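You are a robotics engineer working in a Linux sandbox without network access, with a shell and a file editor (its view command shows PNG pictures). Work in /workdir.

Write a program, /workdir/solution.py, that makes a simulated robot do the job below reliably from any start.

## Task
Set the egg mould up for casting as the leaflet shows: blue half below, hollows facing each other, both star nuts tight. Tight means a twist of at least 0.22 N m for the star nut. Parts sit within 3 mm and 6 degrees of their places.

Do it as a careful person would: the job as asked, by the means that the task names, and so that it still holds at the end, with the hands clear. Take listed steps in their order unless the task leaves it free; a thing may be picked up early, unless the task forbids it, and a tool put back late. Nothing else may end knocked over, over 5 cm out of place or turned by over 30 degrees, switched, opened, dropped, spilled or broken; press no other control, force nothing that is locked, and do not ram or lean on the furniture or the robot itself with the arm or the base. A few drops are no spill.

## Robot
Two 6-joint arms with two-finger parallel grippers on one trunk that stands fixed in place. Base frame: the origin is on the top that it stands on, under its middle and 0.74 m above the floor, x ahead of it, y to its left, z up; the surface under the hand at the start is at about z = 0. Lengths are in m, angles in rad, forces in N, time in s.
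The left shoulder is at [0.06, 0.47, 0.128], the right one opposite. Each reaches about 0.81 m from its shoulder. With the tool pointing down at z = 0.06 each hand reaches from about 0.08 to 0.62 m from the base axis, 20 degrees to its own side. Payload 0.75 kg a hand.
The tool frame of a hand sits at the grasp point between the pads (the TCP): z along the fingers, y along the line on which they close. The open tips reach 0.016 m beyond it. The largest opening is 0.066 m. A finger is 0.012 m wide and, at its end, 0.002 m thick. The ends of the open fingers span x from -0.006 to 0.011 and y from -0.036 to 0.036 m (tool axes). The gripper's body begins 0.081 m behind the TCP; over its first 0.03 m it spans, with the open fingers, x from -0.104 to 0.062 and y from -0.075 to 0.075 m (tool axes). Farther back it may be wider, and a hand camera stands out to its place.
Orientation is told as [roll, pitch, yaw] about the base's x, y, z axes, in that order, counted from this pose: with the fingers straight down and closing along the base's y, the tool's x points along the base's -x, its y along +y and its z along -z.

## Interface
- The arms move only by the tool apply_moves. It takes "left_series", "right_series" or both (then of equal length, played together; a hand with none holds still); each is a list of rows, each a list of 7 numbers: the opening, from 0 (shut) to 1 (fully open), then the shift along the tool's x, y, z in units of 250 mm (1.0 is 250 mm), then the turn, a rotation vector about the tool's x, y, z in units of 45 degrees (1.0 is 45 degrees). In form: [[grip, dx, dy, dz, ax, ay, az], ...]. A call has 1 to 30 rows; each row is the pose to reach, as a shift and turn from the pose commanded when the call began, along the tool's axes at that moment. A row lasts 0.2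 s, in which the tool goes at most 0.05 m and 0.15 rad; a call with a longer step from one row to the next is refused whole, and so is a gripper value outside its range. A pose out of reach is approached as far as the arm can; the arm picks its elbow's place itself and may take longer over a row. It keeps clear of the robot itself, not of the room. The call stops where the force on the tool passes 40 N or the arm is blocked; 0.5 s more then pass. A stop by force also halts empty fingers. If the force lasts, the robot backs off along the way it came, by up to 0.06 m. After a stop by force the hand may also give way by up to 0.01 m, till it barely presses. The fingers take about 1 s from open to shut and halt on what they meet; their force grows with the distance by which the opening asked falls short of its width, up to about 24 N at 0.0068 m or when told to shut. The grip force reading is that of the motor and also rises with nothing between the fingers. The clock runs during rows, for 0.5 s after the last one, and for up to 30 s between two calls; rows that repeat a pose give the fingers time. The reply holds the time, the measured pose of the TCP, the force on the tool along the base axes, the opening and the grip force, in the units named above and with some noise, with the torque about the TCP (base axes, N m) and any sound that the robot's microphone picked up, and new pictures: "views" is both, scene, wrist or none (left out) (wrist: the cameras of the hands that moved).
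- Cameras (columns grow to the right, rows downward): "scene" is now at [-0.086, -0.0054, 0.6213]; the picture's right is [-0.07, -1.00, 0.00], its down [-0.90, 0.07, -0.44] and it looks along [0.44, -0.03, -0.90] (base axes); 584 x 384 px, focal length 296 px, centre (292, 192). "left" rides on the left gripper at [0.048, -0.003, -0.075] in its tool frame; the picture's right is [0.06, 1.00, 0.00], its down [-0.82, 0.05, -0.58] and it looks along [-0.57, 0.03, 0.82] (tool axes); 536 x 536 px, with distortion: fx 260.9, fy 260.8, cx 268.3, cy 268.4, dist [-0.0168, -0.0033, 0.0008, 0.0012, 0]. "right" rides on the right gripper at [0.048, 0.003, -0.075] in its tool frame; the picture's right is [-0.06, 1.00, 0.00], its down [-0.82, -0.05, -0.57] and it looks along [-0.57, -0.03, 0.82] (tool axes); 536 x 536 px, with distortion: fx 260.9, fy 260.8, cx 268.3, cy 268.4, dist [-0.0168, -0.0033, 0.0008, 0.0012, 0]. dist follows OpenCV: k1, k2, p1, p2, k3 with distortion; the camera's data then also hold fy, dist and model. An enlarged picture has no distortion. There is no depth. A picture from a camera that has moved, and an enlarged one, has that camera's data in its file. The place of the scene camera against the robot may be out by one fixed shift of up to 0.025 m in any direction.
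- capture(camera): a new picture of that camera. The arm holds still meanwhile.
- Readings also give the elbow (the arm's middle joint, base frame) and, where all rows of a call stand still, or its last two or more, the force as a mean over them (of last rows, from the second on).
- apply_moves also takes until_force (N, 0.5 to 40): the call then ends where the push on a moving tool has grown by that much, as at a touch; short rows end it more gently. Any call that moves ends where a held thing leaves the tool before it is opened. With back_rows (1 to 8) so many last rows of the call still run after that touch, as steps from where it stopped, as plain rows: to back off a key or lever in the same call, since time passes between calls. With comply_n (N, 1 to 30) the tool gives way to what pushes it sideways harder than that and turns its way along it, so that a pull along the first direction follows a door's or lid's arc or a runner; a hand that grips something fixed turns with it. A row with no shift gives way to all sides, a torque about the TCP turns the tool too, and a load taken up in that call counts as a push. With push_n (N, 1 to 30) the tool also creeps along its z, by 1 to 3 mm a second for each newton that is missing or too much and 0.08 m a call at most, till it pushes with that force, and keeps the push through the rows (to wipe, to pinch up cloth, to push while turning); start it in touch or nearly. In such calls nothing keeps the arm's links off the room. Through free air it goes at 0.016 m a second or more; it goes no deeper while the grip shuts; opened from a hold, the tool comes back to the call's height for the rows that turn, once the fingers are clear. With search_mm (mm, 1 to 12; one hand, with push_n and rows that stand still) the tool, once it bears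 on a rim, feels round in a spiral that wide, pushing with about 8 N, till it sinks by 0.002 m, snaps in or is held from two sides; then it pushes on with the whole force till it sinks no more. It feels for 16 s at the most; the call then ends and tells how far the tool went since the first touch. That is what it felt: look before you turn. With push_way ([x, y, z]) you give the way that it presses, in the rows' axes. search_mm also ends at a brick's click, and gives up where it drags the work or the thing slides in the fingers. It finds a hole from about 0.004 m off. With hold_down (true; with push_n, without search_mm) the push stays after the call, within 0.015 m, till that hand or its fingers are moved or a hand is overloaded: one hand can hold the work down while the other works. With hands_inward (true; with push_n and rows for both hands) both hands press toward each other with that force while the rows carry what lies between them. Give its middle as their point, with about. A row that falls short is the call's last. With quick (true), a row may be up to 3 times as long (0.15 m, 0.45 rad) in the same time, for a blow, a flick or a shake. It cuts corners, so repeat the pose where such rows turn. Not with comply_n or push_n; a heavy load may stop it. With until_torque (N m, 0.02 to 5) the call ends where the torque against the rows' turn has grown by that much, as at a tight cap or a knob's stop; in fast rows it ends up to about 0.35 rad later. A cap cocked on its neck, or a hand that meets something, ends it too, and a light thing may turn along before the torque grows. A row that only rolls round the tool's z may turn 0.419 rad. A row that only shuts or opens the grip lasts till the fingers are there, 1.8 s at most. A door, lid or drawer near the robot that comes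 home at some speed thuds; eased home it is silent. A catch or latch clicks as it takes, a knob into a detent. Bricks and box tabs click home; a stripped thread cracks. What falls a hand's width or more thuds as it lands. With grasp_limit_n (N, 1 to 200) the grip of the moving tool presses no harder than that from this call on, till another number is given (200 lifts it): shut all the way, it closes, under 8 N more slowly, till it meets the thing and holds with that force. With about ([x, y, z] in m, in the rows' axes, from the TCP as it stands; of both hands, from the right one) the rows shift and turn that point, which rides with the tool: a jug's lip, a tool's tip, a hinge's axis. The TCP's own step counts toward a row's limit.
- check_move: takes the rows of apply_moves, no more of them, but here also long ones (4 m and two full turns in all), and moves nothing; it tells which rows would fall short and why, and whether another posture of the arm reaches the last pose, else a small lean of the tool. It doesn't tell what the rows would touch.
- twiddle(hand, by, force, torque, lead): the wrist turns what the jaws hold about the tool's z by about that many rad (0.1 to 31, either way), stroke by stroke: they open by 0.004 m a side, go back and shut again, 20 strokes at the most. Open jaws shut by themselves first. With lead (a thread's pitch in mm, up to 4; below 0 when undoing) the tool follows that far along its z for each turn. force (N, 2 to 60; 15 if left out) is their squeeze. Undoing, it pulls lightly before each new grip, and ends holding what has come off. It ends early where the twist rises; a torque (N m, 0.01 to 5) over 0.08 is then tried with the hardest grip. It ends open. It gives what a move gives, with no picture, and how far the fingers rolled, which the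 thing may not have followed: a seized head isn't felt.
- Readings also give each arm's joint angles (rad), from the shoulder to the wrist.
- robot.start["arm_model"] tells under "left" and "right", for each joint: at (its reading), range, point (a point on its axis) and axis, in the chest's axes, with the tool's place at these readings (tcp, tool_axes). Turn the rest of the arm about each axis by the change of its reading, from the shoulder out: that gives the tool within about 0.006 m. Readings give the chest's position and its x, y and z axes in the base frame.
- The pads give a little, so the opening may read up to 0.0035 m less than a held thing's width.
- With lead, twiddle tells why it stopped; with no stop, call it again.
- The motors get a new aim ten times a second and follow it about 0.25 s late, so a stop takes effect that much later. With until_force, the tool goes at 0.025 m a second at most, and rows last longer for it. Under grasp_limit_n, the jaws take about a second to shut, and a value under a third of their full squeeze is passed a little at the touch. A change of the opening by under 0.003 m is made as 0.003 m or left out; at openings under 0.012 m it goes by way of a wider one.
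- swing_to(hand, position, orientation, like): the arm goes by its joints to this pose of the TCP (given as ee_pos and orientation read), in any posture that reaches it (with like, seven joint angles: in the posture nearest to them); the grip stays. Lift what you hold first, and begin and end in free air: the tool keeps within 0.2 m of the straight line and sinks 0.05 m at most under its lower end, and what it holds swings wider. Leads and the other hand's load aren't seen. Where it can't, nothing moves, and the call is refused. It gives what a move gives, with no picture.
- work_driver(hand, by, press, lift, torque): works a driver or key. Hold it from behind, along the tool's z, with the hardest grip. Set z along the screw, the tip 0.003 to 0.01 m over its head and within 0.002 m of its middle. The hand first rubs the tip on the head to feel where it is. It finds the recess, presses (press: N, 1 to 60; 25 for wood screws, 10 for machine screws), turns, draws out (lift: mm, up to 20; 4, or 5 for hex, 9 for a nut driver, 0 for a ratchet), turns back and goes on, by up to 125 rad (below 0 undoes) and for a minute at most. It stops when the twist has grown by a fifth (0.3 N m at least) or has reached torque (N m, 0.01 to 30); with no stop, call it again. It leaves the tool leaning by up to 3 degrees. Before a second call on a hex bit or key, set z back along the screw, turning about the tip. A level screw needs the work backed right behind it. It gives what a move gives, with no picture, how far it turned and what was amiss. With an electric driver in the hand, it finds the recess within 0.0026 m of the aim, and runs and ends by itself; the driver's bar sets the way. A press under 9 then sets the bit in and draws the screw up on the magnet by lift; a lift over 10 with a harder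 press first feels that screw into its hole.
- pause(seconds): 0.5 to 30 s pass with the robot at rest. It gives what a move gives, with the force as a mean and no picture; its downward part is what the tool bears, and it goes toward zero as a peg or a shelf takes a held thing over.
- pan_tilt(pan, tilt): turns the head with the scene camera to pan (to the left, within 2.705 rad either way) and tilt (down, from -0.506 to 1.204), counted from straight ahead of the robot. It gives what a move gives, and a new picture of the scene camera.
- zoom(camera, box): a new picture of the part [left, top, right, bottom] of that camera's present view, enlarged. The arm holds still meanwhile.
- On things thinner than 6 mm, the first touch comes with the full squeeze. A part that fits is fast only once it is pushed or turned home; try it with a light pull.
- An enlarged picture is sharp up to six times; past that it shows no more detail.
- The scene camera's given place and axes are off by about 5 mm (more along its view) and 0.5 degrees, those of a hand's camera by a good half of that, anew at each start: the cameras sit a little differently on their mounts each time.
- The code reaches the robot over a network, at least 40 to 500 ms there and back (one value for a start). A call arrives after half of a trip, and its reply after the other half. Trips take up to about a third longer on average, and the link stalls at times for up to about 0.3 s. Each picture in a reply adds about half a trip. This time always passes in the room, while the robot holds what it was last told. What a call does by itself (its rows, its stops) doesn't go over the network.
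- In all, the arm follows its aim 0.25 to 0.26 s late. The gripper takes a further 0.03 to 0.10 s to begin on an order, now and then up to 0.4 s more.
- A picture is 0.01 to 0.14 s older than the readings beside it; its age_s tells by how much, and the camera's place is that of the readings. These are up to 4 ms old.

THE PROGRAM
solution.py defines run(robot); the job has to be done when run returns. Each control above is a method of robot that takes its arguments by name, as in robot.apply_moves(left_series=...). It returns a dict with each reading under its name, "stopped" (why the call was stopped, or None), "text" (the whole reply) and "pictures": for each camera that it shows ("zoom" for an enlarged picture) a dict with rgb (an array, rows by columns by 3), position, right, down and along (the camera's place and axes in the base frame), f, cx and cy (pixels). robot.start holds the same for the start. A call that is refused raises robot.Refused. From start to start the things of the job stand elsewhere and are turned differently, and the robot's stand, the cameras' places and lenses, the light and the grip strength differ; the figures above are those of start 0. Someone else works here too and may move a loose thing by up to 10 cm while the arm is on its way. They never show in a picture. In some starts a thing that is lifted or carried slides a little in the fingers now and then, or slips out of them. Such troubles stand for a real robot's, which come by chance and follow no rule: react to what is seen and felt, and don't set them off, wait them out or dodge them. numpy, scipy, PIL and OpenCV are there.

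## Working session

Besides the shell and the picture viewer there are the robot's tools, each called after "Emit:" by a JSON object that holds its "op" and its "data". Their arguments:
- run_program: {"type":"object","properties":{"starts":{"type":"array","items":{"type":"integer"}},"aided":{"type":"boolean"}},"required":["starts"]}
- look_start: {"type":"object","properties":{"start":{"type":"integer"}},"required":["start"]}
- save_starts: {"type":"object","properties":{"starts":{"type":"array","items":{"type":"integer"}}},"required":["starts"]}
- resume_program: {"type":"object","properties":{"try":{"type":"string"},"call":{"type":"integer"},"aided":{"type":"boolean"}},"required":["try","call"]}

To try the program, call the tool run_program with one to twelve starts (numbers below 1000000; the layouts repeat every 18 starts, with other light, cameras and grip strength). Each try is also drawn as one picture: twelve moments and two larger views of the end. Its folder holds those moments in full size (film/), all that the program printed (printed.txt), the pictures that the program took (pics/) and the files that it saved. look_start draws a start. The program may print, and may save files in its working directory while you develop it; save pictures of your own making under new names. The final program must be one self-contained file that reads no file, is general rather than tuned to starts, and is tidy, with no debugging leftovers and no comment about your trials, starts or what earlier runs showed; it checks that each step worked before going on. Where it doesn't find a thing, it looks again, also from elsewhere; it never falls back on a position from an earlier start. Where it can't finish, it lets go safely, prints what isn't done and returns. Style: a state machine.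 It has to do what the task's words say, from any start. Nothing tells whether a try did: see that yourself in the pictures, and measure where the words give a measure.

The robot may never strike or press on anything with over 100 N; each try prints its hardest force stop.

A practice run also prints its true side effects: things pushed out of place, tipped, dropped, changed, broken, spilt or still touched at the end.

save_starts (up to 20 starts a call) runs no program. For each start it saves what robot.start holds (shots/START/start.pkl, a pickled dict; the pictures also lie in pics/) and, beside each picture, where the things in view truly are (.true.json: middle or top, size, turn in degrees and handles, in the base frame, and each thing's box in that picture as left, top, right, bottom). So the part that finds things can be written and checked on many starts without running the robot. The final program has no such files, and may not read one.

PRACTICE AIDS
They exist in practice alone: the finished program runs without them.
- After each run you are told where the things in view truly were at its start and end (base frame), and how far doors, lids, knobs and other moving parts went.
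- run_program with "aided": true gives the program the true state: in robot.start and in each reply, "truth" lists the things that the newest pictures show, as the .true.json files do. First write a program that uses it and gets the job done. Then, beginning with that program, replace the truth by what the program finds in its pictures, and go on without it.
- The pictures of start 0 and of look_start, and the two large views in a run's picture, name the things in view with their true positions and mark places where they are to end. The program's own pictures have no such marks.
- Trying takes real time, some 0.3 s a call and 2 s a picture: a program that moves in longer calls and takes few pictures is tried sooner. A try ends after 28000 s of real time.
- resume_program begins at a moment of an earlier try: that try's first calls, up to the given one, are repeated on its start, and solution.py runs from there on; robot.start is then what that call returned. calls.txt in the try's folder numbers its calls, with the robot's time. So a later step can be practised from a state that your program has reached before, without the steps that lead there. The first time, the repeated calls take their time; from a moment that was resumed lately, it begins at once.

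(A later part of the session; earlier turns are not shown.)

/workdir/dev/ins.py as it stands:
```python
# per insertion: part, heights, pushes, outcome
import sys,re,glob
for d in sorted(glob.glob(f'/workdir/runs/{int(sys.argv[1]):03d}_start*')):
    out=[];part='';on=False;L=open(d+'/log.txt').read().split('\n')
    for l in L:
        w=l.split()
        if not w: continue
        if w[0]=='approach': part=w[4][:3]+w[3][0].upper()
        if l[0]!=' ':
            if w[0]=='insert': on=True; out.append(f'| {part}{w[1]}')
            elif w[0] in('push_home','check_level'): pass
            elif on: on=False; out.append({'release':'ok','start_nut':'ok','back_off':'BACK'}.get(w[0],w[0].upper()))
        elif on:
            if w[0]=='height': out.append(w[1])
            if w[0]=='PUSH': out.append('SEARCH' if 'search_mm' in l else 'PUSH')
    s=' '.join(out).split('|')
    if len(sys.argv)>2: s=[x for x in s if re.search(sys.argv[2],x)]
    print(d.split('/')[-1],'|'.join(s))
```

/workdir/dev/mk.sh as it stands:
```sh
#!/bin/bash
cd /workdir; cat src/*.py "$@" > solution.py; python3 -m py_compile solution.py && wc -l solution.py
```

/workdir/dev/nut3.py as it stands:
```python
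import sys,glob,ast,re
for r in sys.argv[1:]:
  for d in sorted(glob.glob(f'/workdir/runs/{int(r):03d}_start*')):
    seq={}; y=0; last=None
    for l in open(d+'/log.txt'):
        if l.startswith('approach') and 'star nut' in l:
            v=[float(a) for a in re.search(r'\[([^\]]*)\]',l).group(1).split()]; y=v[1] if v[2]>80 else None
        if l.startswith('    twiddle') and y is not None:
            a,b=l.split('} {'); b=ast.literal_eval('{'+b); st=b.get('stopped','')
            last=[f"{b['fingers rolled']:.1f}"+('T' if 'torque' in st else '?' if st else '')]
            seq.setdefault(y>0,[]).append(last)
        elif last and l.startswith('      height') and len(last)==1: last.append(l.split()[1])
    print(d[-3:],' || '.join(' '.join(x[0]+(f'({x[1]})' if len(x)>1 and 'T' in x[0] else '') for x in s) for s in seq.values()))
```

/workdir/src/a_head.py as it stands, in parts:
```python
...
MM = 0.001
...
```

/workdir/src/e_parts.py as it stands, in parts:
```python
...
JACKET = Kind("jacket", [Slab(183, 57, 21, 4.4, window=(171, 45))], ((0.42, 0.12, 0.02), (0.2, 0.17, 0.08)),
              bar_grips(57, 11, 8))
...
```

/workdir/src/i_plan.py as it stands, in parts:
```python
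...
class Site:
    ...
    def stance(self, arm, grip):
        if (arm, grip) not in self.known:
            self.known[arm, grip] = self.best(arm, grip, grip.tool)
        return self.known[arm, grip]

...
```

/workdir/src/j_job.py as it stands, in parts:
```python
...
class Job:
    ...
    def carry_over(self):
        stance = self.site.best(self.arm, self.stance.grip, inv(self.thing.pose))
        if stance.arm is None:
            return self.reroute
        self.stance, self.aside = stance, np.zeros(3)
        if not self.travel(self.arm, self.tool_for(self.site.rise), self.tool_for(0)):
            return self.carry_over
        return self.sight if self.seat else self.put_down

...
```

Emit:
{"op": "run_program", "data": {"starts": [180,181,183,184,185,186,189,192,193,195,196,197]}}

```text
start 180: the program ran to its end; ended at 1803 s after 689 calls; force stops 0; side effects: none; picture: runs/035_start180/film.png
truly, at the start (base frame, m): lower mould half middle [0.22, 0.339, 0.011], turned -154.0 degrees; upper mould half middle [0.284, 0.201, 0.011], turned 14.0 degrees; clamp plate middle [0.43, -0.019, 0.005], turned -91.0 degrees; guide pin middle [0.281, -0.234, 0.03], turned -90.0 degrees; mould jacket middle [0.489, 0.295, 0.011], turned 0.0 degrees; spacer middle [0.171, -0.001, 0.005], turned -167.0 degrees; core pin middle [0.203, -0.063, 0.007], turned 72.0 degrees; pouring spout middle [0.183, -0.176, 0.025], turned -179.0 degrees; guide pin middle [0.335, -0.234, 0.03], turned -90.0 degrees; mould jacket middle [0.446, -0.356, 0.011], turned 90.0 degrees; spacer middle [0.091, -0.03, 0.005], turned 174.0 degrees; core pin middle [0.173, -0.281, 0.007], turned -112.0 degrees; pouring spout middle [0.371, -0.455, 0.025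], turned 31.0 degrees; star nut middle [0.187, 0.117, 0.009], turned 19.0 degrees; star nut middle [0.091, -0.156, 0.009], turned -68.0 degrees; pin block middle [0.308, -0.302, 0.012], turned -90.0 degrees
truly, at the end (base frame, m): clamp plate middle [0.318, -0.015, 0.069], turned -91.0 degrees; mould jacket middle [0.319, -0.016, 0.052], turned -92.0 degrees; spacer middle [0.322, 0.101, 0.078], turned 58.0 degrees; core pin middle [0.32, 0.037, 0.067], turned 95.0 degrees; pouring spout middle [0.319, 0.009, 0.083], turned -121.0 degrees; mould jacket middle [0.319, -0.015, 0.031], turned 88.0 degrees; spacer middle [0.316, -0.133, 0.078], turned 156.0 degrees; core pin middle [0.317, -0.068, 0.067], turned 76.0 degrees; pouring spout middle [0.318, -0.039, 0.083], turned -90.0 degrees; star nut middle [0.322, 0.102, 0.091], turned -122.0 degrees; star nut middle [0.315, -0.134, 0.091], turned -48.0 degrees; short clock hand middle [0.273, 0.602, 0.005], turned -90.0 degrees; pin block middle [0.308, -0.303, 0.012], turned -90.0 degrees; long clock hand middle [0.371, 0.623, 0.005], turned -90.0 degrees; folded green t-shirt middle [0.203, -0.695, 0.031], turned -89.0 degrees; folded green t-shirt middle [0.213, -0.691, 0.01], turned -91.0 degrees
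#689 The mould is set up.

start 181: the program ran to its end; ended at 1693 s after 737 calls; force stops 0; side effects: none; picture: runs/035_start181/film.png
truly, at the start (base frame, m): lower mould half middle [0.109, 0.198, 0.011], turned -76.0 degrees; upper mould half middle [0.248, 0.302, 0.011], turned 80.0 degrees; clamp plate middle [0.42, -0.011, 0.005], turned -91.0 degrees; guide pin middle [0.292, -0.21, 0.03], turned -92.0 degrees; mould jacket middle [0.41, 0.342, 0.011], turned 117.0 degrees; spacer middle [0.194, -0.076, 0.005], turned -59.0 degrees; core pin middle [0.125, -0.076, 0.007], turned 168.0 degrees; pouring spout middle [0.191, -0.02, 0.025], turned 31.0 degrees; guide pin middle [0.346, -0.212, 0.03], turned -92.0 degrees; mould jacket middle [0.456, -0.268, 0.011], turned 71.0 degrees; spacer middle [0.465, 0.168, 0.005], turned -104.0 degrees; core pin middle [0.336, -0.42, 0.007], turned 55.0 degrees; pouring spout middle [0.181, -0.244, 0.025], turned -81.0 degrees; star nut middle [0.07, -0.085, 0.009], turned -56.0 degrees; star nut middle [0.174, -0.357, 0.009], turned 134.0 degrees; mould base middle [0.323, -0.012, 0.049], turned -90.0 degrees
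truly, at the end (base frame, m): clamp plate middle [0.319, -0.012, 0.069], turned -91.0 degrees; mould jacket middle [0.32, -0.013, 0.052], turned 89.0 degrees; spacer middle [0.318, -0.13, 0.078], turned 45.0 degrees; core pin middle [0.32, 0.04, 0.067], turned 101.0 degrees; pouring spout middle [0.32, 0.011, 0.083], turned 1.0 degrees; mould jacket middle [0.32, -0.012, 0.031], turned -91.0 degrees; core pin middle [0.318, -0.065, 0.067], turned 75.0 degrees; pouring spout middle [0.319, -0.036, 0.083], turned -97.0 degrees; star nut middle [0.32, 0.106, 0.091], turned -169.0 degrees; star nut middle [0.318, -0.13, 0.091], turned -48.0 degrees; short clock hand middle [0.273, 0.602, 0.005], turned -90.0 degrees; long clock hand middle [0.371, 0.623, 0.005], turned -90.0 degrees; folded green t-shirt middle [0.203, -0.695, 0.031], turned -89.0 degrees; pin block middle [0.317, -0.279, 0.012], turned -92.0 degrees; folded green t-shirt middle [0.213, -0.691, 0.01], turned -91.0 degrees; flower tile middle [0.328, 0.693, 0.007], turned -78.0 degrees
#110 approach: the pink half is not where it was
#737 The mould is set up.

start 183: the program ran to its end; ended at 1619 s after 710 calls; force stops 0; side effects: none; picture: runs/035_start183/film.png
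truly, at the start (base frame, m): lower mould half middle [0.304, 0.245, 0.011], turned -68.0 degrees; upper mould half middle [0.113, 0.194, 0.011], turned -3.0 degrees; clamp plate middle [0.432, 0.014, 0.005], turned -85.0 degrees; guide pin middle [0.281, -0.234, 0.03], turned -90.0 degrees; mould jacket middle [0.519, 0.351, 0.011], turned -126.0 degrees; spacer middle [0.084, -0.211, 0.005], turned 105.0 degrees; core pin middle [0.258, -0.442, 0.007], turned -134.0 degrees; pouring spout middle [0.24, -0.33, 0.025], turned -13.0 degrees; guide pin middle [0.335, -0.234, 0.03], turned -90.0 degrees; mould jacket middle [0.562, -0.286, 0.011], turned -179.0 degrees; spacer middle [0.194, -0.201, 0.005], turned -168.0 degrees; core pin middle [0.042, -0.278, 0.007], turned -57.0 degrees; pouring spout middle [0.503, -0.415, 0.025], turned -39.0 degrees; star nut middle [0.343, 0.418, 0.009], turned 138.0 degrees; star nut middle [0.138, -0.155, 0.009], turned -99.0 degrees; mould base middle [0.323, -0.012, 0.049], turned -90.0 degrees
truly, at the end (base frame, m): clamp plate middle [0.323, -0.012, 0.069], turned -90.0 degrees; mould jacket middle [0.324, -0.012, 0.052], turned -90.0 degrees; spacer middle [0.322, -0.129, 0.078], turned 179.0 degrees; core pin middle [0.323, -0.065, 0.067], turned 97.0 degrees; pouring spout middle [0.323, -0.035, 0.083], turned -29.0 degrees; mould jacket middle [0.323, -0.01, 0.031], turned -90.0 degrees; spacer middle [0.322, 0.107, 0.078], turned 115.0 degrees; core pin middle [0.323, 0.041, 0.067], turned 92.0 degrees; pouring spout middle [0.323, 0.013, 0.083], turned 126.0 degrees; star nut middle [0.322, 0.106, 0.091], turned 175.0 degrees; star nut middle [0.322, -0.13, 0.091], turned 32.0 degrees; short clock hand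 middle [0.273, 0.602, 0.005], turned -90.0 degrees; pin block middle [0.308, -0.302, 0.012], turned -90.0 degrees; long clock hand middle [0.371, 0.623, 0.005], turned -90.0 degrees; folded green t-shirt middle [0.203, -0.695, 0.031], turned -89.0 degrees; folded green t-shirt middle [0.213, -0.691, 0.01], turned -91.0 degrees
#151 approach: the jacket is not where it was
#710 The mould is set up.

start 184: the program ran to its end; ended at 1685 s after 738 calls; force stops 0; side effects: none; picture: runs/035_start184/film.png
truly, at the start (base frame, m): lower mould half middle [0.514, 0.337, 0.011], turned 101.0 degrees; upper mould half middle [0.324, 0.356, 0.011], turned -100.0 degrees; clamp plate middle [0.453, -0.104, 0.005], turned 74.0 degrees; guide pin middle [0.281, -0.234, 0.03], turned -90.0 degrees; mould jacket middle [0.426, 0.338, 0.011], turned -93.0 degrees; spacer middle [0.142, -0.023, 0.005], turned -104.0 degrees; core pin middle [0.31, -0.185, 0.007], turned 86.0 degrees; pouring spout middle [0.299, -0.458, 0.025], turned -123.0 degrees; guide pin middle [0.335, -0.234, 0.03], turned -90.0 degrees; mould jacket middle [0.539, -0.398, 0.011], turned -111.0 degrees; spacer middle [0.212, -0.107, 0.005], turned -169.0 degrees; core pin middle [0.219, -0.221, 0.007], turned 11.0 degrees; pouring spout middle [0.143, -0.331, 0.025], turned 92.0 degrees; star nut middle [0.128, 0.226, 0.009], turned 50.0 degrees; star nut middle [0.158, -0.155, 0.009], turned 67.0 degrees; mould base middle [0.323, -0.012, 0.049], turned -90.0 degrees
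truly, at the end (base frame, m): clamp plate middle [0.316, -0.015, 0.069], turned 88.0 degrees; mould jacket middle [0.316, -0.016, 0.052], turned -92.0 degrees; spacer middle [0.321, 0.102, 0.078], turned -147.0 degrees; core pin middle [0.317, 0.038, 0.067], turned 98.0 degrees; pouring spout middle [0.316, 0.01, 0.083], turned 155.0 degrees; mould jacket middle [0.315, -0.015, 0.031], turned -93.0 degrees; spacer middle [0.311, -0.132, 0.078], turned -143.0 degrees; core pin middle [0.314, -0.068, 0.067], turned 86.0 degrees; pouring spout middle [0.315, -0.038, 0.083], turned -90.0 degrees; star nut middle [0.32, 0.103, 0.091], turned 4.0 degrees; star nut middle [0.311, -0.133, 0.091], turned 142.0 degrees; short clock hand middle [0.273, 0.602, 0.005], turned -90.0 degrees; pin block middle [0.308, -0.303, 0.012], turned -90.0 degrees; long clock hand middle [0.371, 0.623, 0.005], turned -90.0 degrees; folded green t-shirt middle [0.203, -0.695, 0.031], turned -89.0 degrees; hen hour tile middle [0.263, 0.693, 0.007], turned -83.0 degrees
#738 The mould is set up.

start 185: the program ran to its end; ended at 1682 s after 688 calls; force stops 0; side effects: none; picture: runs/035_start185/film.png
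truly, at the start (base frame, m): lower mould half middle [0.155, 0.317, 0.011], turned -5.0 degrees; upper mould half middle [0.298, 0.266, 0.011], turned -94.0 degrees; clamp plate middle [0.473, -0.015, 0.005], turned -86.0 degrees; guide pin middle [0.289, -0.23, 0.03], turned -81.0 degrees; mould jacket middle [0.483, 0.28, 0.011], turned -18.0 degrees; spacer middle [0.088, 0.155, 0.005], turned 115.0 degrees; core pin middle [0.14, -0.058, 0.007], turned -21.0 degrees; pouring spout middle [0.222, -0.182, 0.025], turned -31.0 degrees; guide pin middle [0.343, -0.222, 0.03], turned -81.0 degrees; mould jacket middle [0.465, -0.293, 0.011], turned -102.0 degrees; spacer middle [0.095, -0.156, 0.005], turned 69.0 degrees; core pin middle [0.223, -0.415, 0.007], turned -56.0 degrees; pouring spout middle [0.223, -0.071, 0.025], turned -115.0 degrees; star nut middle [0.172, 0.245, 0.009], turned -105.0 degrees; star nut middle [0.205, 0.093, 0.009], turned 50.0 degrees; mould base middle [0.323, -0.012, 0.049], turned -90.0 degrees
truly, at the end (base frame, m): clamp plate middle [0.322, -0.013, 0.069], turned -91.0 degrees; mould jacket middle [0.322, -0.014, 0.052], turned -91.0 degrees; spacer middle [0.322, 0.105, 0.078], turned 100.0 degrees; core pin middle [0.322, 0.04, 0.067], turned 86.0 degrees; pouring spout middle [0.322, -0.037, 0.083], turned -31.0 degrees; mould jacket middle [0.321, -0.012, 0.031], turned 89.0 degrees; spacer middle [0.32, -0.13, 0.078], turned 126.0 degrees; core pin middle [0.321, -0.066, 0.067], turned 68.0 degrees; pouring spout middle [0.323, 0.012, 0.083], turned -85.0 degrees; star nut middle [0.322, 0.106, 0.091], turned -12.0 degrees; star nut middle [0.32, -0.13, 0.091], turned 15.0 degrees; short clock hand middle [0.273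, 0.602, 0.005], turned -90.0 degrees; long clock hand middle [0.371, 0.623, 0.005], turned -90.0 degrees; pin block middle [0.326, -0.293, 0.012], turned -81.0 degrees; folded green t-shirt middle [0.203, -0.695, 0.031], turned -89.0 degrees; folded green t-shirt middle [0.213, -0.691, 0.01], turned -91.0 degrees
#490 approach: the core pin is not where it was
#688 The mould is set up.

start 186: the program ran to its end; ended at 1607 s after 781 calls; force stops 0; side effects: none; picture: runs/035_start186/film.png
truly, at the start (base frame, m): lower mould half middle [0.101, 0.213, 0.011], turned 18.0 degrees; upper mould half middle [0.257, 0.272, 0.011], turned -80.0 degrees; clamp plate middle [0.383, 0.0, 0.005], turned -87.0 degrees; guide pin middle [0.231, -0.234, 0.03], turned -90.0 degrees; mould jacket middle [0.381, 0.286, 0.011], turned 104.0 degrees; spacer middle [0.147, -0.195, 0.005], turned -126.0 degrees; core pin middle [0.435, -0.232, 0.007], turned 142.0 degrees; pouring spout middle [0.099, -0.336, 0.025], turned 120.0 degrees; guide pin middle [0.285, -0.234, 0.03], turned -90.0 degrees; mould jacket middle [0.463, -0.373, 0.011], turned 46.0 degrees; spacer middle [0.015, -0.107, 0.005], turned -54.0 degrees; core pin middle [0.378, -0.169, 0.007], turned -111.0 degrees; pouring spout middle [0.317, -0.483, 0.025], turned 175.0 degrees; star nut middle [0.087, -0.004, 0.009], turned 66.0 degrees; star nut middle [0.178, 0.101, 0.009], turned -107.0 degrees; mould base middle [0.273, -0.012, 0.049], turned -90.0 degrees
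truly, at the end (base frame, m): clamp plate middle [0.262, -0.007, 0.069], turned -88.0 degrees; mould jacket middle [0.263, -0.008, 0.052], turned -87.0 degrees; spacer middle [0.268, -0.125, 0.078], turned -110.0 degrees; core pin middle [0.264, -0.06, 0.067], turned 83.0 degrees; pouring spout middle [0.262, 0.018, 0.083], turned -28.0 degrees; mould jacket middle [0.263, -0.007, 0.031], turned 93.0 degrees; spacer middle [0.258, 0.111, 0.078], turned -110.0 degrees; core pin middle [0.26, 0.045, 0.067], turned 87.0 degrees; pouring spout middle [0.263, -0.031, 0.083], turned 28.0 degrees; star nut middle [0.268, -0.125, 0.091], turned -101.0 degrees; star nut middle [0.258, 0.111, 0.091], turned 132.0 degrees; short clock hand middle [0.223, 0.602, 0.005], turned -90.0 degrees; long clock hand middle [0.321, 0.623, 0.005], turned -90.0 degrees; pin block middle [0.257, -0.304, 0.012], turned -90.0 degrees; folded green t-shirt middle [0.153, -0.695, 0.031], turned -89.0 degrees; flower tile middle [0.278, 0.693, 0.007], turned -78.0 degrees
#781 The mould is set up.

start 189: the program ran to its end; ended at 1391 s after 585 calls; force stops 0; side effects: none; picture: runs/035_start189/film.png
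truly, at the start (base frame, m): lower mould half middle [0.115, 0.113, 0.011], turned -100.0 degrees; upper mould half middle [0.306, 0.202, 0.011], turned -12.0 degrees; clamp plate middle [0.377, -0.012, 0.005], turned -90.0 degrees; guide pin middle [0.256, -0.257, 0.03], turned -89.0 degrees; mould jacket middle [0.455, 0.357, 0.011], turned 35.0 degrees; spacer middle [0.168, -0.014, 0.005], turned -144.0 degrees; core pin middle [0.229, -0.352, 0.021], turned 86.0 degrees; pouring spout middle [0.148, -0.349, 0.025], turned 38.0 degrees; guide pin middle [0.31, -0.256, 0.03], turned -89.0 degrees; mould jacket middle [0.449, -0.34, 0.011], turned -89.0 degrees; spacer middle [0.328, -0.192, 0.005], turned -106.0 degrees; core pin middle [0.126, -0.098, 0.007], turned 34.0 degrees; pouring spout middle [0.177, -0.189, 0.025], turned 0.0 degrees; star nut middle [0.129, 0.286, 0.009], turned -109.0 degrees; star nut middle [0.083, -0.209, 0.009], turned 10.0 degrees; pin block middle [0.284, -0.325, 0.012], turned -89.0 degrees
truly, at the end (base frame, m): clamp plate middle [0.273, -0.012, 0.069], turned -90.0 degrees; mould jacket middle [0.273, -0.012, 0.052], turned -90.0 degrees; spacer middle [0.272, 0.106, 0.078], turned 148.0 degrees; core pin middle [0.273, -0.064, 0.067], turned 73.0 degrees; pouring spout middle [0.273, 0.013, 0.083], turned -53.0 degrees; mould jacket middle [0.273, -0.012, 0.031], turned -90.0 degrees; spacer middle [0.272, -0.129, 0.078], turned -32.0 degrees; core pin middle [0.273, 0.042, 0.067], turned 100.0 degrees; pouring spout middle [0.273, -0.035, 0.083], turned 120.0 degrees; star nut middle [0.272, 0.106, 0.091], turned -105.0 degrees; star nut middle [0.272, -0.13, 0.091], turned -105.0 degrees; pin block middle [0.286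, -0.324, 0.012], turned -89.0 degrees; short clock hand middle [0.223, 0.602, 0.005], turned -90.0 degrees; long clock hand middle [0.321, 0.623, 0.005], turned -90.0 degrees; folded green t-shirt middle [0.153, -0.695, 0.031], turned -89.0 degrees; flower tile middle [0.278, 0.693, 0.007], turned -78.0 degrees
#585 The mould is set up.

start 192: the program ran to its end; ended at 2017 s after 783 calls; force stops 0; side effects: none; picture: runs/035_start192/film.png
truly, at the start (base frame, m): lower mould half middle [0.091, 0.14, 0.011], turned -96.0 degrees; upper mould half middle [0.307, 0.224, 0.011], turned -101.0 degrees; clamp plate middle [0.444, -0.19, 0.005], turned -88.0 degrees; guide pin middle [0.287, -0.337, 0.03], turned -91.0 degrees; mould jacket middle [0.462, 0.258, 0.011], turned -173.0 degrees; spacer middle [0.114, -0.083, 0.005], turned 41.0 degrees; core pin middle [0.071, -0.344, 0.007], turned -99.0 degrees; pouring spout middle [0.188, -0.22, 0.025], turned 175.0 degrees; guide pin middle [0.341, -0.338, 0.03], turned -91.0 degrees; mould jacket middle [0.499, -0.487, 0.011], turned -126.0 degrees; spacer middle [0.172, -0.031, 0.005], turned -53.0 degrees; core pin middle [0.211, -0.317, 0.007], turned -39.0 degrees; pouring spout middle [0.478, -0.257, 0.025], turned 87.0 degrees; star nut middle [0.56, 0.135, 0.009], turned 31.0 degrees; star nut middle [0.191, 0.046, 0.009], turned 88.0 degrees; pin block middle [0.313, -0.406, 0.012], turned -91.0 degrees
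truly, at the end (base frame, m): upper mould half middle [0.322, -0.111, 0.053], turned 90.0 degrees; clamp plate middle [0.321, -0.111, 0.069], turned -90.0 degrees; mould jacket middle [0.322, -0.111, 0.052], turned 90.0 degrees; spacer middle [0.321, -0.228, 0.078], turned -154.0 degrees; core pin middle [0.322, -0.058, 0.067], turned 57.0 degrees; pouring spout middle [0.322, -0.086, 0.083], turned 129.0 degrees; mould jacket middle [0.322, -0.111, 0.031], turned -90.0 degrees; spacer middle [0.322, 0.007, 0.078], turned -41.0 degrees; core pin middle [0.321, -0.164, 0.067], turned 62.0 degrees; pouring spout middle [0.322, -0.134, 0.083], turned -123.0 degrees; star nut middle [0.32, -0.228, 0.091], turned 88.0 degrees; star nut middle [0.322, 0.008, 0.091], turned 74.0 degrees; short clock hand middle [0.273, 0.502, 0.005], turned -90.0 degrees; pin block middle [0.313, -0.406, 0.012], turned -91.0 degrees; hen hour tile middle [0.263, 0.593, 0.007], turned -83.0 degrees; long clock hand middle [0.371, 0.523, 0.005], turned -90.0 degrees
#783 The mould is set up.

start 193: the program ran to its end; ended at 1353 s after 641 calls; force stops 0; side effects: none; picture: runs/035_start193/film.png
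truly, at the start (base frame, m): lower mould half middle [0.086, 0.178, 0.011], turned -157.0 degrees; upper mould half middle [0.293, 0.297, 0.011], turned -97.0 degrees; clamp plate middle [0.385, 0.008, 0.005], turned -93.0 degrees; guide pin middle [0.217, -0.209, 0.03], turned -88.0 degrees; mould jacket middle [0.387, 0.339, 0.011], turned -93.0 degrees; spacer middle [0.143, -0.139, 0.005], turned -162.0 degrees; core pin middle [0.028, -0.105, 0.007], turned 106.0 degrees; pouring spout middle [0.419, -0.446, 0.025], turned -176.0 degrees; guide pin middle [0.271, -0.206, 0.03], turned -88.0 degrees; mould jacket middle [0.447, -0.314, 0.011], turned -137.0 degrees; spacer middle [0.139, 0.018, 0.005], turned -157.0 degrees; core pin middle [0.439, -0.018, 0.007], turned 7.0 degrees; pouring spout middle [0.402, -0.174, 0.025], turned -164.0 degrees; star nut middle [0.177, 0.332, 0.009], turned -49.0 degrees; star nut middle [0.176, -0.051, 0.009], turned -162.0 degrees; mould base middle [0.273, -0.012, 0.049], turned -90.0 degrees
truly, at the end (base frame, m): clamp plate middle [0.271, -0.01, 0.069], turned -90.0 degrees; mould jacket middle [0.273, -0.011, 0.052], turned -89.0 degrees; spacer middle [0.273, -0.129, 0.078], turned -147.0 degrees; core pin middle [0.272, -0.063, 0.067], turned 64.0 degrees; pouring spout middle [0.272, -0.034, 0.083], turned 64.0 degrees; mould jacket middle [0.272, -0.012, 0.031], turned -89.0 degrees; spacer middle [0.271, 0.107, 0.078], turned 172.0 degrees; core pin middle [0.271, 0.043, 0.067], turned 130.0 degrees; pouring spout middle [0.271, 0.014, 0.083], turned -103.0 degrees; star nut middle [0.271, 0.107, 0.091], turned 105.0 degrees; star nut middle [0.272, -0.129, 0.091], turned 135.0 degrees; short clock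 hand middle [0.223, 0.602, 0.005], turned -90.0 degrees; long clock hand middle [0.321, 0.623, 0.005], turned -90.0 degrees; pin block middle [0.247, -0.275, 0.012], turned -88.0 degrees; folded green t-shirt middle [0.153, -0.695, 0.031], turned -89.0 degrees; flower tile middle [0.278, 0.693, 0.007], turned -78.0 degrees
#641 The mould is set up.

start 195: the program ran to its end; ended at 1544 s after 666 calls; force stops 0; side effects: none; picture: runs/035_start195/film.png
truly, at the start (base frame, m): lower mould half middle [0.12, 0.209, 0.011], turned 78.0 degrees; upper mould half middle [0.36, 0.151, 0.011], turned -120.0 degrees; clamp plate middle [0.466, -0.089, 0.005], turned 92.0 degrees; guide pin middle [0.274, -0.328, 0.03], turned -88.0 degrees; mould jacket middle [0.5, 0.239, 0.011], turned -73.0 degrees; spacer middle [0.164, -0.018, 0.005], turned -139.0 degrees; core pin middle [0.465, -0.358, 0.007], turned 150.0 degrees; pouring spout middle [0.181, -0.187, 0.025], turned 87.0 degrees; guide pin middle [0.328, -0.327, 0.03], turned -88.0 degrees; mould jacket middle [0.477, -0.505, 0.011], turned 55.0 degrees; spacer middle [0.189, -0.303, 0.005], turned 120.0 degrees; core pin middle [0.405, -0.179, 0.007], turned 41.0 degrees; pouring spout middle [0.204, -0.45, 0.025], turned 95.0 degrees; star nut middle [0.092, -0.085, 0.009], turned 154.0 degrees; star nut middle [0.055, -0.328, 0.009], turned 161.0 degrees; long clock hand middle [0.371, 0.523, 0.005], turned -90.0 degrees
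truly, at the end (base frame, m): clamp plate middle [0.311, -0.118, 0.069], turned 85.0 degrees; mould jacket middle [0.312, -0.119, 0.052], turned -95.0 degrees; spacer middle [0.321, 0.0, 0.078], turned -25.0 degrees; core pin middle [0.316, -0.065, 0.067], turned 66.0 degrees; pouring spout middle [0.314, -0.094, 0.083], turned -174.0 degrees; mould jacket middle [0.312, -0.118, 0.031], turned 84.0 degrees; spacer middle [0.301, -0.234, 0.078], turned 130.0 degrees; core pin middle [0.306, -0.171, 0.067], turned 40.0 degrees; pouring spout middle [0.309, -0.142, 0.083], turned -119.0 degrees; star nut middle [0.322, 0.0, 0.091], turned 15.0 degrees; star nut middle [0.301, -0.235, 0.091], turned -111.0 degrees; short clock hand middle [0.273, 0.502, 0.005], turned -90.0 degrees; pin block middle [0.302, -0.396, 0.012], turned -88.0 degrees; hen hour tile middle [0.263, 0.593, 0.007], turned -83.0 degrees; long clock hand middle [0.371, 0.523, 0.005], turned -90.0 degrees; flower tile middle [0.328, 0.593, 0.007], turned -78.0 degrees
#666 The mould is set up.

start 196: the program ran to its end; ended at 1592 s after 759 calls; force stops 0; side effects: none; picture: runs/035_start196/film.png
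truly, at the start (base frame, m): lower mould half middle [0.114, 0.105, 0.011], turned 176.0 degrees; upper mould half middle [0.38, 0.205, 0.011], turned -78.0 degrees; clamp plate middle [0.441, -0.092, 0.005], turned 99.0 degrees; guide pin middle [0.281, -0.334, 0.03], turned -90.0 degrees; mould jacket middle [0.476, 0.238, 0.011], turned -93.0 degrees; spacer middle [0.238, 0.192, 0.005], turned 167.0 degrees; core pin middle [0.114, -0.357, 0.007], turned 70.0 degrees; pouring spout middle [0.435, -0.34, 0.025], turned 35.0 degrees; guide pin middle [0.335, -0.334, 0.03], turned -90.0 degrees; mould jacket middle [0.525, -0.43, 0.011], turned -2.0 degrees; spacer middle [0.139, -0.004, 0.005], turned -163.0 degrees; core pin middle [0.384, -0.481, 0.007], turned 25.0 degrees; pouring spout middle [0.226, -0.543, 0.025], turned 139.0 degrees; star nut middle [0.066, -0.125, 0.009], turned -95.0 degrees; star nut middle [0.191, -0.301, 0.009], turned 1.0 degrees; pin block middle [0.308, -0.402, 0.012], turned -90.0 degrees
truly, at the end (base frame, m): clamp plate middle [0.321, -0.111, 0.069], turned 90.0 degrees; mould jacket middle [0.322, -0.112, 0.052], turned -90.0 degrees; spacer middle [0.32, 0.007, 0.078], turned -149.0 degrees; core pin middle [0.321, -0.058, 0.067], turned 100.0 degrees; pouring spout middle [0.322, -0.087, 0.083], turned 5.0 degrees; mould jacket middle [0.322, -0.11, 0.031], turned 90.0 degrees; spacer middle [0.321, -0.229, 0.078], turned 173.0 degrees; core pin middle [0.321, -0.164, 0.067], turned 32.0 degrees; pouring spout middle [0.322, -0.135, 0.083], turned 150.0 degrees; star nut middle [0.32, 0.007, 0.091], turned 140.0 degrees; star nut middle [0.32, -0.229, 0.091], turned -44.0 degrees; short clock hand middle [0.273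, 0.502, 0.005], turned -90.0 degrees; pin block middle [0.307, -0.402, 0.012], turned -90.0 degrees; long clock hand middle [0.371, 0.523, 0.005], turned -90.0 degrees; hen hour tile middle [0.263, 0.593, 0.007], turned -83.0 degrees; flower tile middle [0.328, 0.593, 0.007], turned -78.0 degrees
#273 sight: the right arm was stopped: stopped in row 5 (right hand): the held thing left the tool; the commanded pose is now the measured one
#403 approach: the star nut is not where it was
#759 The mould is set up.

start 197: the program ran to its end; ended at 1823 s after 740 calls; force stops 0; side effects: none; picture: runs/035_start197/film.png
truly, at the start (base frame, m): lower mould half middle [0.212, 0.276, 0.011], turned -25.0 degrees; upper mould half middle [0.363, 0.376, 0.011], turned 85.0 degrees; clamp plate middle [0.432, 0.068, 0.005], turned -86.0 degrees; guide pin middle [0.281, -0.234, 0.03], turned -90.0 degrees; mould jacket middle [0.522, 0.344, 0.011], turned 26.0 degrees; spacer middle [0.166, -0.208, 0.005], turned 3.0 degrees; core pin middle [0.45, -0.101, 0.007], turned 65.0 degrees; pouring spout middle [0.346, -0.477, 0.025], turned 122.0 degrees; guide pin middle [0.335, -0.234, 0.03], turned -90.0 degrees; mould jacket middle [0.479, -0.39, 0.011], turned -41.0 degrees; spacer middle [0.206, -0.304, 0.005], turned 101.0 degrees; core pin middle [0.415, -0.196, 0.007], turned 23.0 degrees; pouring spout middle [0.179, -0.136, 0.025], turned 36.0 degrees; star nut middle [0.207, -0.05, 0.009], turned -55.0 degrees; star nut middle [0.131, 0.103, 0.009], turned 166.0 degrees; mould base middle [0.323, -0.012, 0.049], turned -90.0 degrees
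truly, at the end (base frame, m): clamp plate middle [0.32, -0.01, 0.069], turned -89.0 degrees; mould jacket middle [0.322, -0.011, 0.052], turned -89.0 degrees; spacer middle [0.321, -0.129, 0.078], turned -112.0 degrees; core pin middle [0.32, 0.043, 0.067], turned 107.0 degrees; pouring spout middle [0.321, -0.034, 0.083], turned 63.0 degrees; mould jacket middle [0.322, -0.01, 0.031], turned -90.0 degrees; spacer middle [0.32, 0.106, 0.078], turned 41.0 degrees; core pin middle [0.321, -0.063, 0.067], turned 78.0 degrees; pouring spout middle [0.32, 0.014, 0.083], turned 67.0 degrees; star nut middle [0.321, -0.129, 0.091], turned -77.0 degrees; star nut middle [0.319, 0.107, 0.091], turned -109.0 degrees; short clock hand middle [0.273, 0.602, 0.005], turned -90.0 degrees; pin block middle [0.308, -0.302, 0.012], turned -90.0 degrees; long clock hand middle [0.371, 0.623, 0.005], turned -90.0 degrees; folded green t-shirt middle [0.203, -0.695, 0.031], turned -89.0 degrees; folded green t-shirt middle [0.213, -0.691, 0.01], turned -91.0 degrees
#740 The mould is set up.
```

```bash
cd /workdir; grep -h LEVEL runs/035_*/log.txt | awk '{print $3,$5}' | tr '\n' ';'; echo; python3 dev/ins.py 35 'BACK|SEARCH|EXC|REC'; python3 dev/nut3.py 35; grep -h "SOUND\|STOPPED" runs/035_*/log.txt | cut -c1-110 | sort | uniq -c
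```

```text
-0.73 -0.22;-0.31 0.46;0.94 -0.32;0.91 -0.12;0.24 0.89;0.95 -0.10;0.90 0.38;1.81 0.61;1.09 0.07;1.96 -0.03;-1.59 0.30;0.13 0.57;-0.22 -0.01;1.21 0.01;0.33 -0.61;0.20 -0.56;-0.22 -0.36;0.09 -0.01;1.13 0.47;-0.09 0.45;0.33 -0.30;0.16 -0.02;1.57 0.43;-0.52 -0.34;0.21 0.49;1.31 -0.55;0.57 0.37;0.91 0.08;-0.06 0.40;0.24 0.30;0.23 0.29;-0.36 -0.99;
035_start180  jacR#157 37.0 43.9 BACK | jacR#182 38.5 44.0 BACK | staR#384 14.7 SEARCH 6.9 6.9 ok 
035_start181  jacL#238 17.2 21.1 BACK | jacL#265 16.0 22.9 BACK 
035_start183 
035_start184  jacR#155 39.3 44.7 BACK | jacL#219 17.8 22.5 BACK | staR#424 15.6 SEARCH 7.9 7.9 ok 
035_start185  pinL#121 20.1 SEARCH 19.7 BACK 
035_start186  jacL#215 18.1 22.5 BACK 
035_start189 
035_start192  jacL#218 18.4 23.0 BACK | staR#419 14.4 SEARCH 7.0 7.0 ok | corR#688 28.3 BACK 
035_start193  corR#501 21.0 18.0 SEARCH 18.7 18.7 BACK 
035_start195  staR#387 15.2 SEARCH 7.9 7.9 ok 
035_start196 
035_start197 
180 15.1 9.0 5.0 2.7T(-1.0) 0.2T(-0.4) || 15.1 8.5 3.0T(-0.5) 0.1T(-0.9)
181 15.1 7.5 5.0 3.3T(-0.4) 0.2T(0.0) || 14.5 7.8 4.5T(-0.3) 0.6T(-0.1)
183 15.1 7.8 5.0 0.2T(0.4) 0.1T(0.6) || 15.1 5.2 4.8T(0.5) 0.4T(-0.2)
184 15.1 8.0 9.7 3.4? 0.2T(0.2) 0.2T(0.3) || 15.1 8.4 3.2T(-0.3) 0.4T(-0.3)
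185 15.1 9.0 3.2T(-0.8) 0.5T(-0.5) || 15.1 6.7 3.7T(0.0) 0.7T(0.2)
186 15.1 5.0 5.0 3.1? 0.4T(-0.2) 0.5T(0.1) || 15.1 9.9 1.4T(0.4) 0.2T(0.5)
189 15.1 6.4 3.1T(-0.0) 0.1T(0.0) || 15.1 5.0 7.6T(0.8) 0.0T(0.0)
192 13.0 8.9 6.2? 5.0 0.5T(0.2) 1.9T(0.1) || 15.1 5.6 5.0 2.9T(-0.3) 0.5T(0.1)
193 15.1 8.1 3.3T(-0.5) 0.2T(-0.2) || 15.1 6.2 4.4T(-0.3) 0.1T(0.2)
195 12.2 11.2 5.0 || 15.1 12.7 3.1T(-0.1) 1.8T(-0.2) 0.5T(0.2) 0.4T(0.1)
196 15.1 8.9 2.4T(-0.3) 0.4T(-0.2) || 12.2 8.1 9.6 3.9T(-0.5) 0.2T(-0.1)
197 15.1 5.5 5.0 0.9T(-0.3) 0.7T(0.1) || 15.1 5.0 5.0 0.5T(-0.4) 0.1T(-0.2)
      4     STOPPED apply_moves stopped in row 2 (right hand): it sank and bears again, or is held from two sides; the
      1     STOPPED apply_moves stopped in row 5 (right hand): the held thing left the tool; the commanded pose is now
      1     STOPPED twiddle the arm has no room for the strokes
      3     STOPPED twiddle the grip shut on nothing
     48     STOPPED twiddle the twist at the wrist rose to the torque asked for
```

View /workdir/runs/035_start195/film.png

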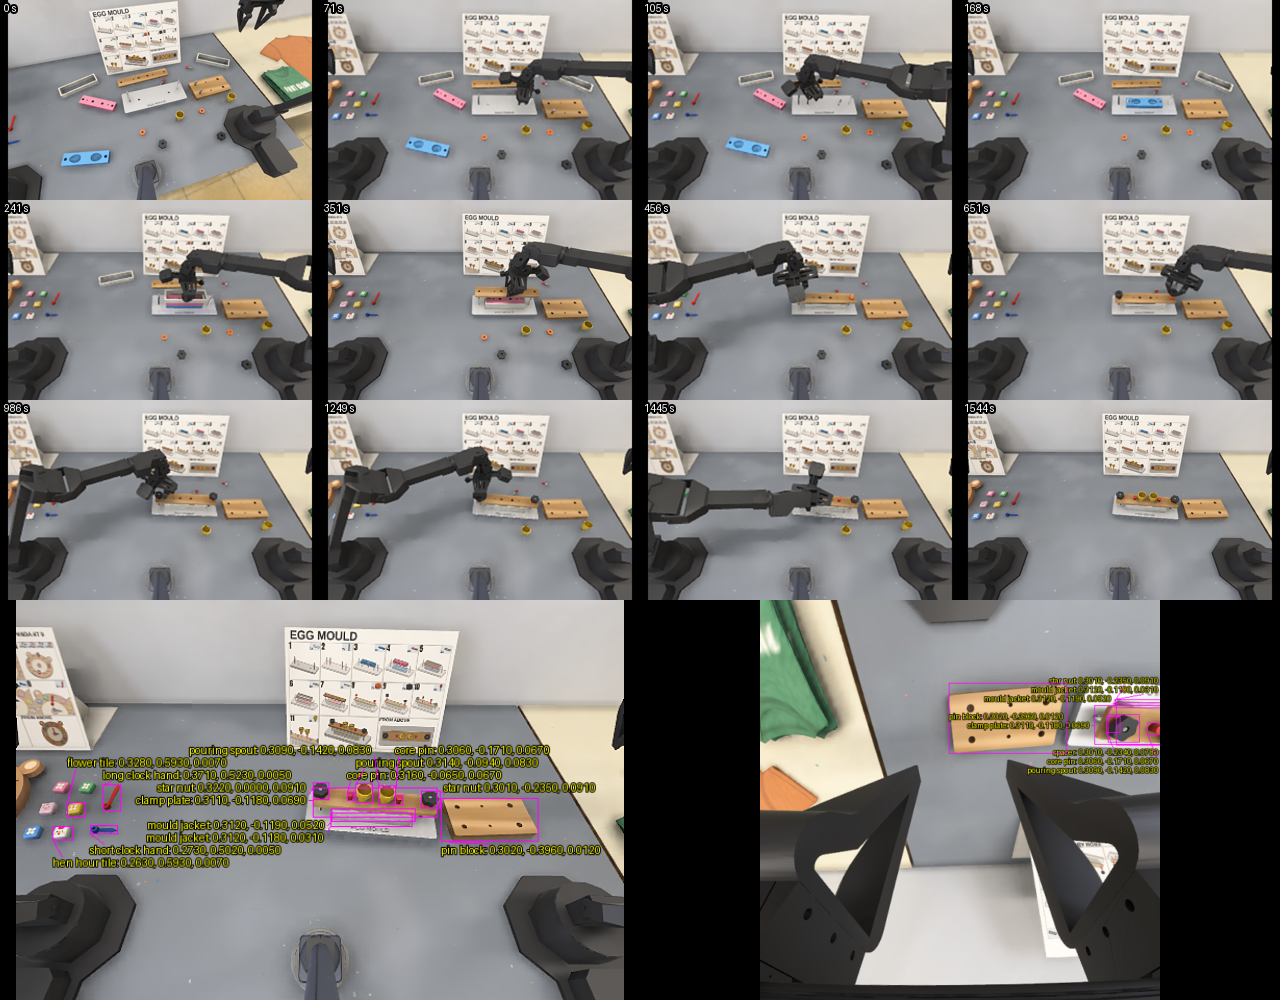

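```bash
cd /workdir && for d in runs/035_*; do echo -n "${d: -3} "; grep -A8 "^check_level" $d/log.txt | grep "held jacket\|LEVEL" | sed 's/.*held jacket \(..\) .*\]\[ *[-0-9.]* *\([-0-9.]*\).*/\1 tilt \2/; s/ *LEVEL along \([-0-9.]*\) .*/(\1)|/' | tr '\n' ' '; echo; done; python3 dev/t30.py 35 | head -40; grep -B12 -A12 "no room for" runs/035_*/log.txt | cut -d- -f2- | grep -v " v[0-9]" | cut -c1-250
```

```text
180 ok tilt 4.5 (-0.73)| ok tilt 3.6 (-0.31)| ok tilt -0.0 (0.94)| ok tilt 1.6 (0.91)| 
181 ok tilt -0.1 (0.24)| ok tilt 3.2 (0.95)| ok tilt 4.3 (0.90)| ok tilt 0.1 (1.81)| 
183 ok tilt 0.6 (1.09)| ok tilt 1.9 (1.96)| 
184 ok tilt 4.1 (-1.59)| ok tilt -0.0 (0.13)| ok tilt 2.9 (-0.22)| ok tilt 0.0 (1.21)| 
185 ok tilt 0.2 (0.33)| ok tilt 0.0 (0.20)| 
186 ok tilt 0.1 (-0.22)| ok tilt 3.5 (0.09)| ok tilt 0.0 (1.13)| 
189 ok tilt 0.1 (-0.09)| ok tilt 1.4 (0.33)| 
192 ok tilt 0.1 (0.16)| ok tilt -3.2 (1.57)| ok tilt 0.2 (-0.52)| 
193 ok tilt -0.1 (0.21)| ok tilt 0.6 (1.31)| 
195 ok tilt -0.1 (0.57)| ok tilt 0.0 (0.91)| 
196 ok tilt 2.8 (-0.06)| ok tilt 0.2 (0.24)| 
197 ok tilt 0.2 (0.23)| ok tilt -0.2 (-0.36)| 
180 jacketR back_off pitch -3 [0.8] [0.1] [-0.8]
180 jacketR back_off pitch -9 [1.1] [-0.3] [-2.5]
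180 jacketR release pitch -14 [0.5 0.2 0.5 2.2] [ 0.2 -0.1 -0.4 -1.0] [-1.4 -0.4 -0.9 -7.1]
180 jacketL release pitch -12 [-0.6 -0.7  0.1] [0.3 0.3 0.9] [-0.1 -0.9 -7.2]
181 jacketR release pitch 8 [-0.2 -0.6 -1.6 -1.6] [-0.8 -1.1 -0.9 -0.4] [-0.3 -1.9 -1.4 -7.9]
181 jacketL back_off pitch -11 [-0.7] [0.2] [-2.1]
181 jacketL back_off pitch -14 [0.3] [-0.2] [-0.8]
181 jacketL release pitch -20 [-0.5 -0.6  0.2] [-0.4 -0.4  0.2] [-0.7 -1.6 -6.9]
183 jacketR release pitch -8 [-0.5  0.4  1.0  1.8] [ 0.5 -0.7 -0.2 -0.3] [ 0.2 -1.0 -0.8 -7.4]
183 jacketL release pitch -11 [-0.6 -0.5 -0.4] [-0.1  0.4  0.7] [-0.7 -0.6 -7.5]
184 jacketR back_off pitch -10 [2.7] [0.3] [-2.7]
184 jacketR release pitch -17 [-0.0  0.1  0.0  0.9] [-0.3 -0.4  0.3 -0.0] [-1.3 -1.0 -0.4 -6.3]
184 jacketL back_off pitch -12 [1.2] [0.1] [-2.7]
184 jacketL release pitch -15 [-0.6 -0.3  0.7] [-0.3  0.6  1.1] [ 0.2 -0.7 -7.4]
185 jacketR release pitch -11 [-0.2  0.0  1.1  1.4] [0.9 0.2 0.6 0.4] [-0.5  0.1 -0.6 -7.2]
185 jacketL release pitch -9 [0.0 0.0 0.5] [0.8 0.7 1.0] [-0.1 -1.4 -7.7]
186 jacketR release pitch -1 [0.6 0.8 0.7 1.7] [ 0.0  0.5  0.5 -0.1] [ 1.0 -0.3 -0.3 -7.6]
186 jacketL back_off pitch -10 [0.4] [-0.0] [-2.7]
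186 jacketL release pitch -14 [-0.1 -0.6  0.3] [-0.6 -0.4 -0.2] [-0.4  0.2 -6.9]
189 jacketR release pitch -1 [ 0.3 -0.1 -0.4  0.3] [-1.0 -0.5 -0.3 -0.6] [ 1.0  0.2 -0.3 -6.9]
189 jacketL release pitch -10 [ 0.1 -0.3  0.5] [-0.1  0.6  0.6] [-0.2 -0.7 -7.0]
192 jacketR release pitch -1 [-0.3  0.3 -0.2  0.2] [-0.0  0.4  0.7  0.7] [ 0.2 -1.3 -0.2 -6.6]
192 jacketL back_off pitch 28 [-0.9] [-0.0] [-3.1]
192 jacketL release pitch 32 [-0.2 -0.7 -2.4] [ 0.3  0.2 -0.6] [-0.0 -0.1 -7.3]
193 jacketR release pitch -0 [-0.2 -1.0 -0.9 -0.4] [-0.6  1.0  1.0  0.9] [-0.3  0.4  0.0 -7.2]
193 jacketL release pitch -8 [-1.3 -0.3  0.5] [0.6 0.6 0.8] [-0.7 -1.3 -7.2]
195 jacketR release pitch 1 [-0.7 -0.5 -0.8 -0.5] [ 0.0 -0.4 -0.2 -0.5] [-0.1 -2.2 -0.8 -7.6]
195 jacketL release pitch 32 [-1.2 -1.0 -3.4] [-0.3 -0.6 -1.7] [-0.0 -0.5 -7.4]
196 jacketR release pitch 1 [0.7 0.3 0.6 0.5] [-0.5 -0.6 -0.9 -1.2] [-0.6 -1.6 -1.3 -7.0]
196 jacketL release pitch 27 [-0.4 -0.6 -1.9] [-0.1 -0.3 -0.7] [-0.1 -1.1 -7.8]
197 jacketR release pitch -3 [-0.5 -0.4 -1.2 -0.4] [-0.7 -0.1  0.6 -0.5] [-0.3 -0.1 -1.6 -7.3]
197 jacketL release pitch 8 [ 0.5  0.1 -1.4] [ 0.9  0.7 -0.2] [ 1.7  0.2 -8.3]
blueL 10 -0.05 0.41
pinkL 11 -0.2 0.46
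jacketR 15 0.26 0.87
jacketL 17 -0.29 0.56
clampR 9 0.06 0.48
clampL 3 -0.03 0.41
blueR 2 0.27 0.04
pinkR 1 -0.4 0.0
      line [ 0.1  0.4 -4.6][ 0.1 -0.0  0.1] left [-0.2 -0.4 -1.4][-0.0  0.1  0.1]
insert #369 t684
      line [  0.2  -0.4 -14.1][0.0 0.2 0.1] left [ 0.4  0.2 -1.3][-0.1 -0.1  0.1] press
      height 8.3
start_nut #370 t687
      height 8.3
runs/035_start192/log.txt:    STOPPED twiddle the arm has no room for the strokes
2.6, 2.9, -0.7], '_moment': [0.03, 0.05, 0.09], '_opening': 0.0323, 'fingers rolled': 6.353, 'strokes': 6}
withdraw #372 t731
      line [ 0.0  0.0 35.0][0.0 0.0 0.0] left [-0.1  0.9  2.2][-0.0 -0.1  0.9]
approach #374 t733 left star nut relay lean 20 [563.4 135.9   8.5]
    anchor True 1 [-3.4 -3.0 -3.3][ 0.6 -0.1 -0.4]
descend #378 t745
      line [ -3.5  -1.9 -23.4][-0.3  0.6 -0.1] left [1.9 1.4 2.2][-0.2 -0.0  0.2]
```

```bash
cd /workdir && python3 - <<'EOF'
p='src/j_job.py'; s=open(p).read()
a='''        self.stance, self.aside = stance, np.zeros(3)
'''
b='''        self.stance, self.aside = stance, np.zeros(3)
        if self.thing.kind is JACKET:       # its pale rim looks wider than it is, and so nearer to the camera
            self.aside = -1.3 * MM * (stance.tool @ self.arm.mount)[:3, 2] * (1, 1, 0)
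'''
assert s.count(a)==1; open(p,'w').write(s.replace(a,b))
EOF
awk '/^sight #27[0-9]/{c++} c>=1' runs/035_start196/log.txt | grep -v "^    v[0-9]\|^      line" | cut -c1-200 | head -40; for d in runs/035_*; do echo -n "${d: -3} "; grep -c "JUMP" $d/log.txt | tr '\n' ' '; grep "^approach" $d/log.txt | wc -l; done
```

```text
sight #272 t415
    STOPPED apply_moves stopped in row 5 (right hand): the held thing left the tool; the commanded pose is now the measured one
  EXC Trouble('the right arm was stopped: stopped in row 5 (right hand): the held thing left the tool; the commanded pose is now the measured one')
  PRINT sight: the right arm was stopped: stopped in row 5 (right hand): the held thing left the tool; the commanded pose is now the measured one
recover #273 t417
      fingers 0 -> 0.0 moved [-0.1  0.1  0.0][0.1 0.1 0.0]
survey #275 t420
    LOCATE clamp plate True 0.91 of 6 at [ 224.8 -121.9    5.0] tilt 0
inspect #283 t424
approach #286 t433 right clamp plate seat lean 0 [ 224.7 -121.9    5.0]
descend #289 t440
grasp #295 t449
      fingers 0 -> 49.0 moved [0.1 0.2 0.1][0.0 0.0 0.0]
carry_over #298 t452
sight #301 t461
align #303 t463
insert #324 t480
      height 26.9
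push_home #325 t482
      height 11.1
push_home #326 t484
      height 0.9
release #327 t486
      fingers 64 -> 64.0 moved [ 0.4 -0.1  0.1][-0.0 -0.1  0.1]
withdraw #329 t488
inspect #331 t490
approach #335 t496 right spacer seat lean 0 [136.8  -3.6   4.5]
    anchor True 3 [ 2.0 -1.3  1.4][-0.4  0.2  0.3]
descend #338 t506
grasp #344 t514
      fingers 0 -> 21.5 moved [-0.1  0.7  0.1][0.2 0.1 0.1]
    anchor False 3 [0.0 0.0 0.0][0.0 0.0 0.0]
carry_over #347 t517
sight #349 t520
    anchor True 8 [-2.7  1.2  0.5][-0.2 -0.4 -0.1]
align #350 t520
insert #357 t529
      height 16.4
push_home #358 t532
      height 5.1
180 7 25
181 4 26
183 5 27
184 7 26
185 1 27
186 1 29
189 5 24
192 4 29
193 1 24
195 2 27
196 2 29
197 4 26
```

```bash
cd /workdir && dev/mk.sh dev/log.py; cp -r src tmp/src29
```

```text
2253 solution.py
```

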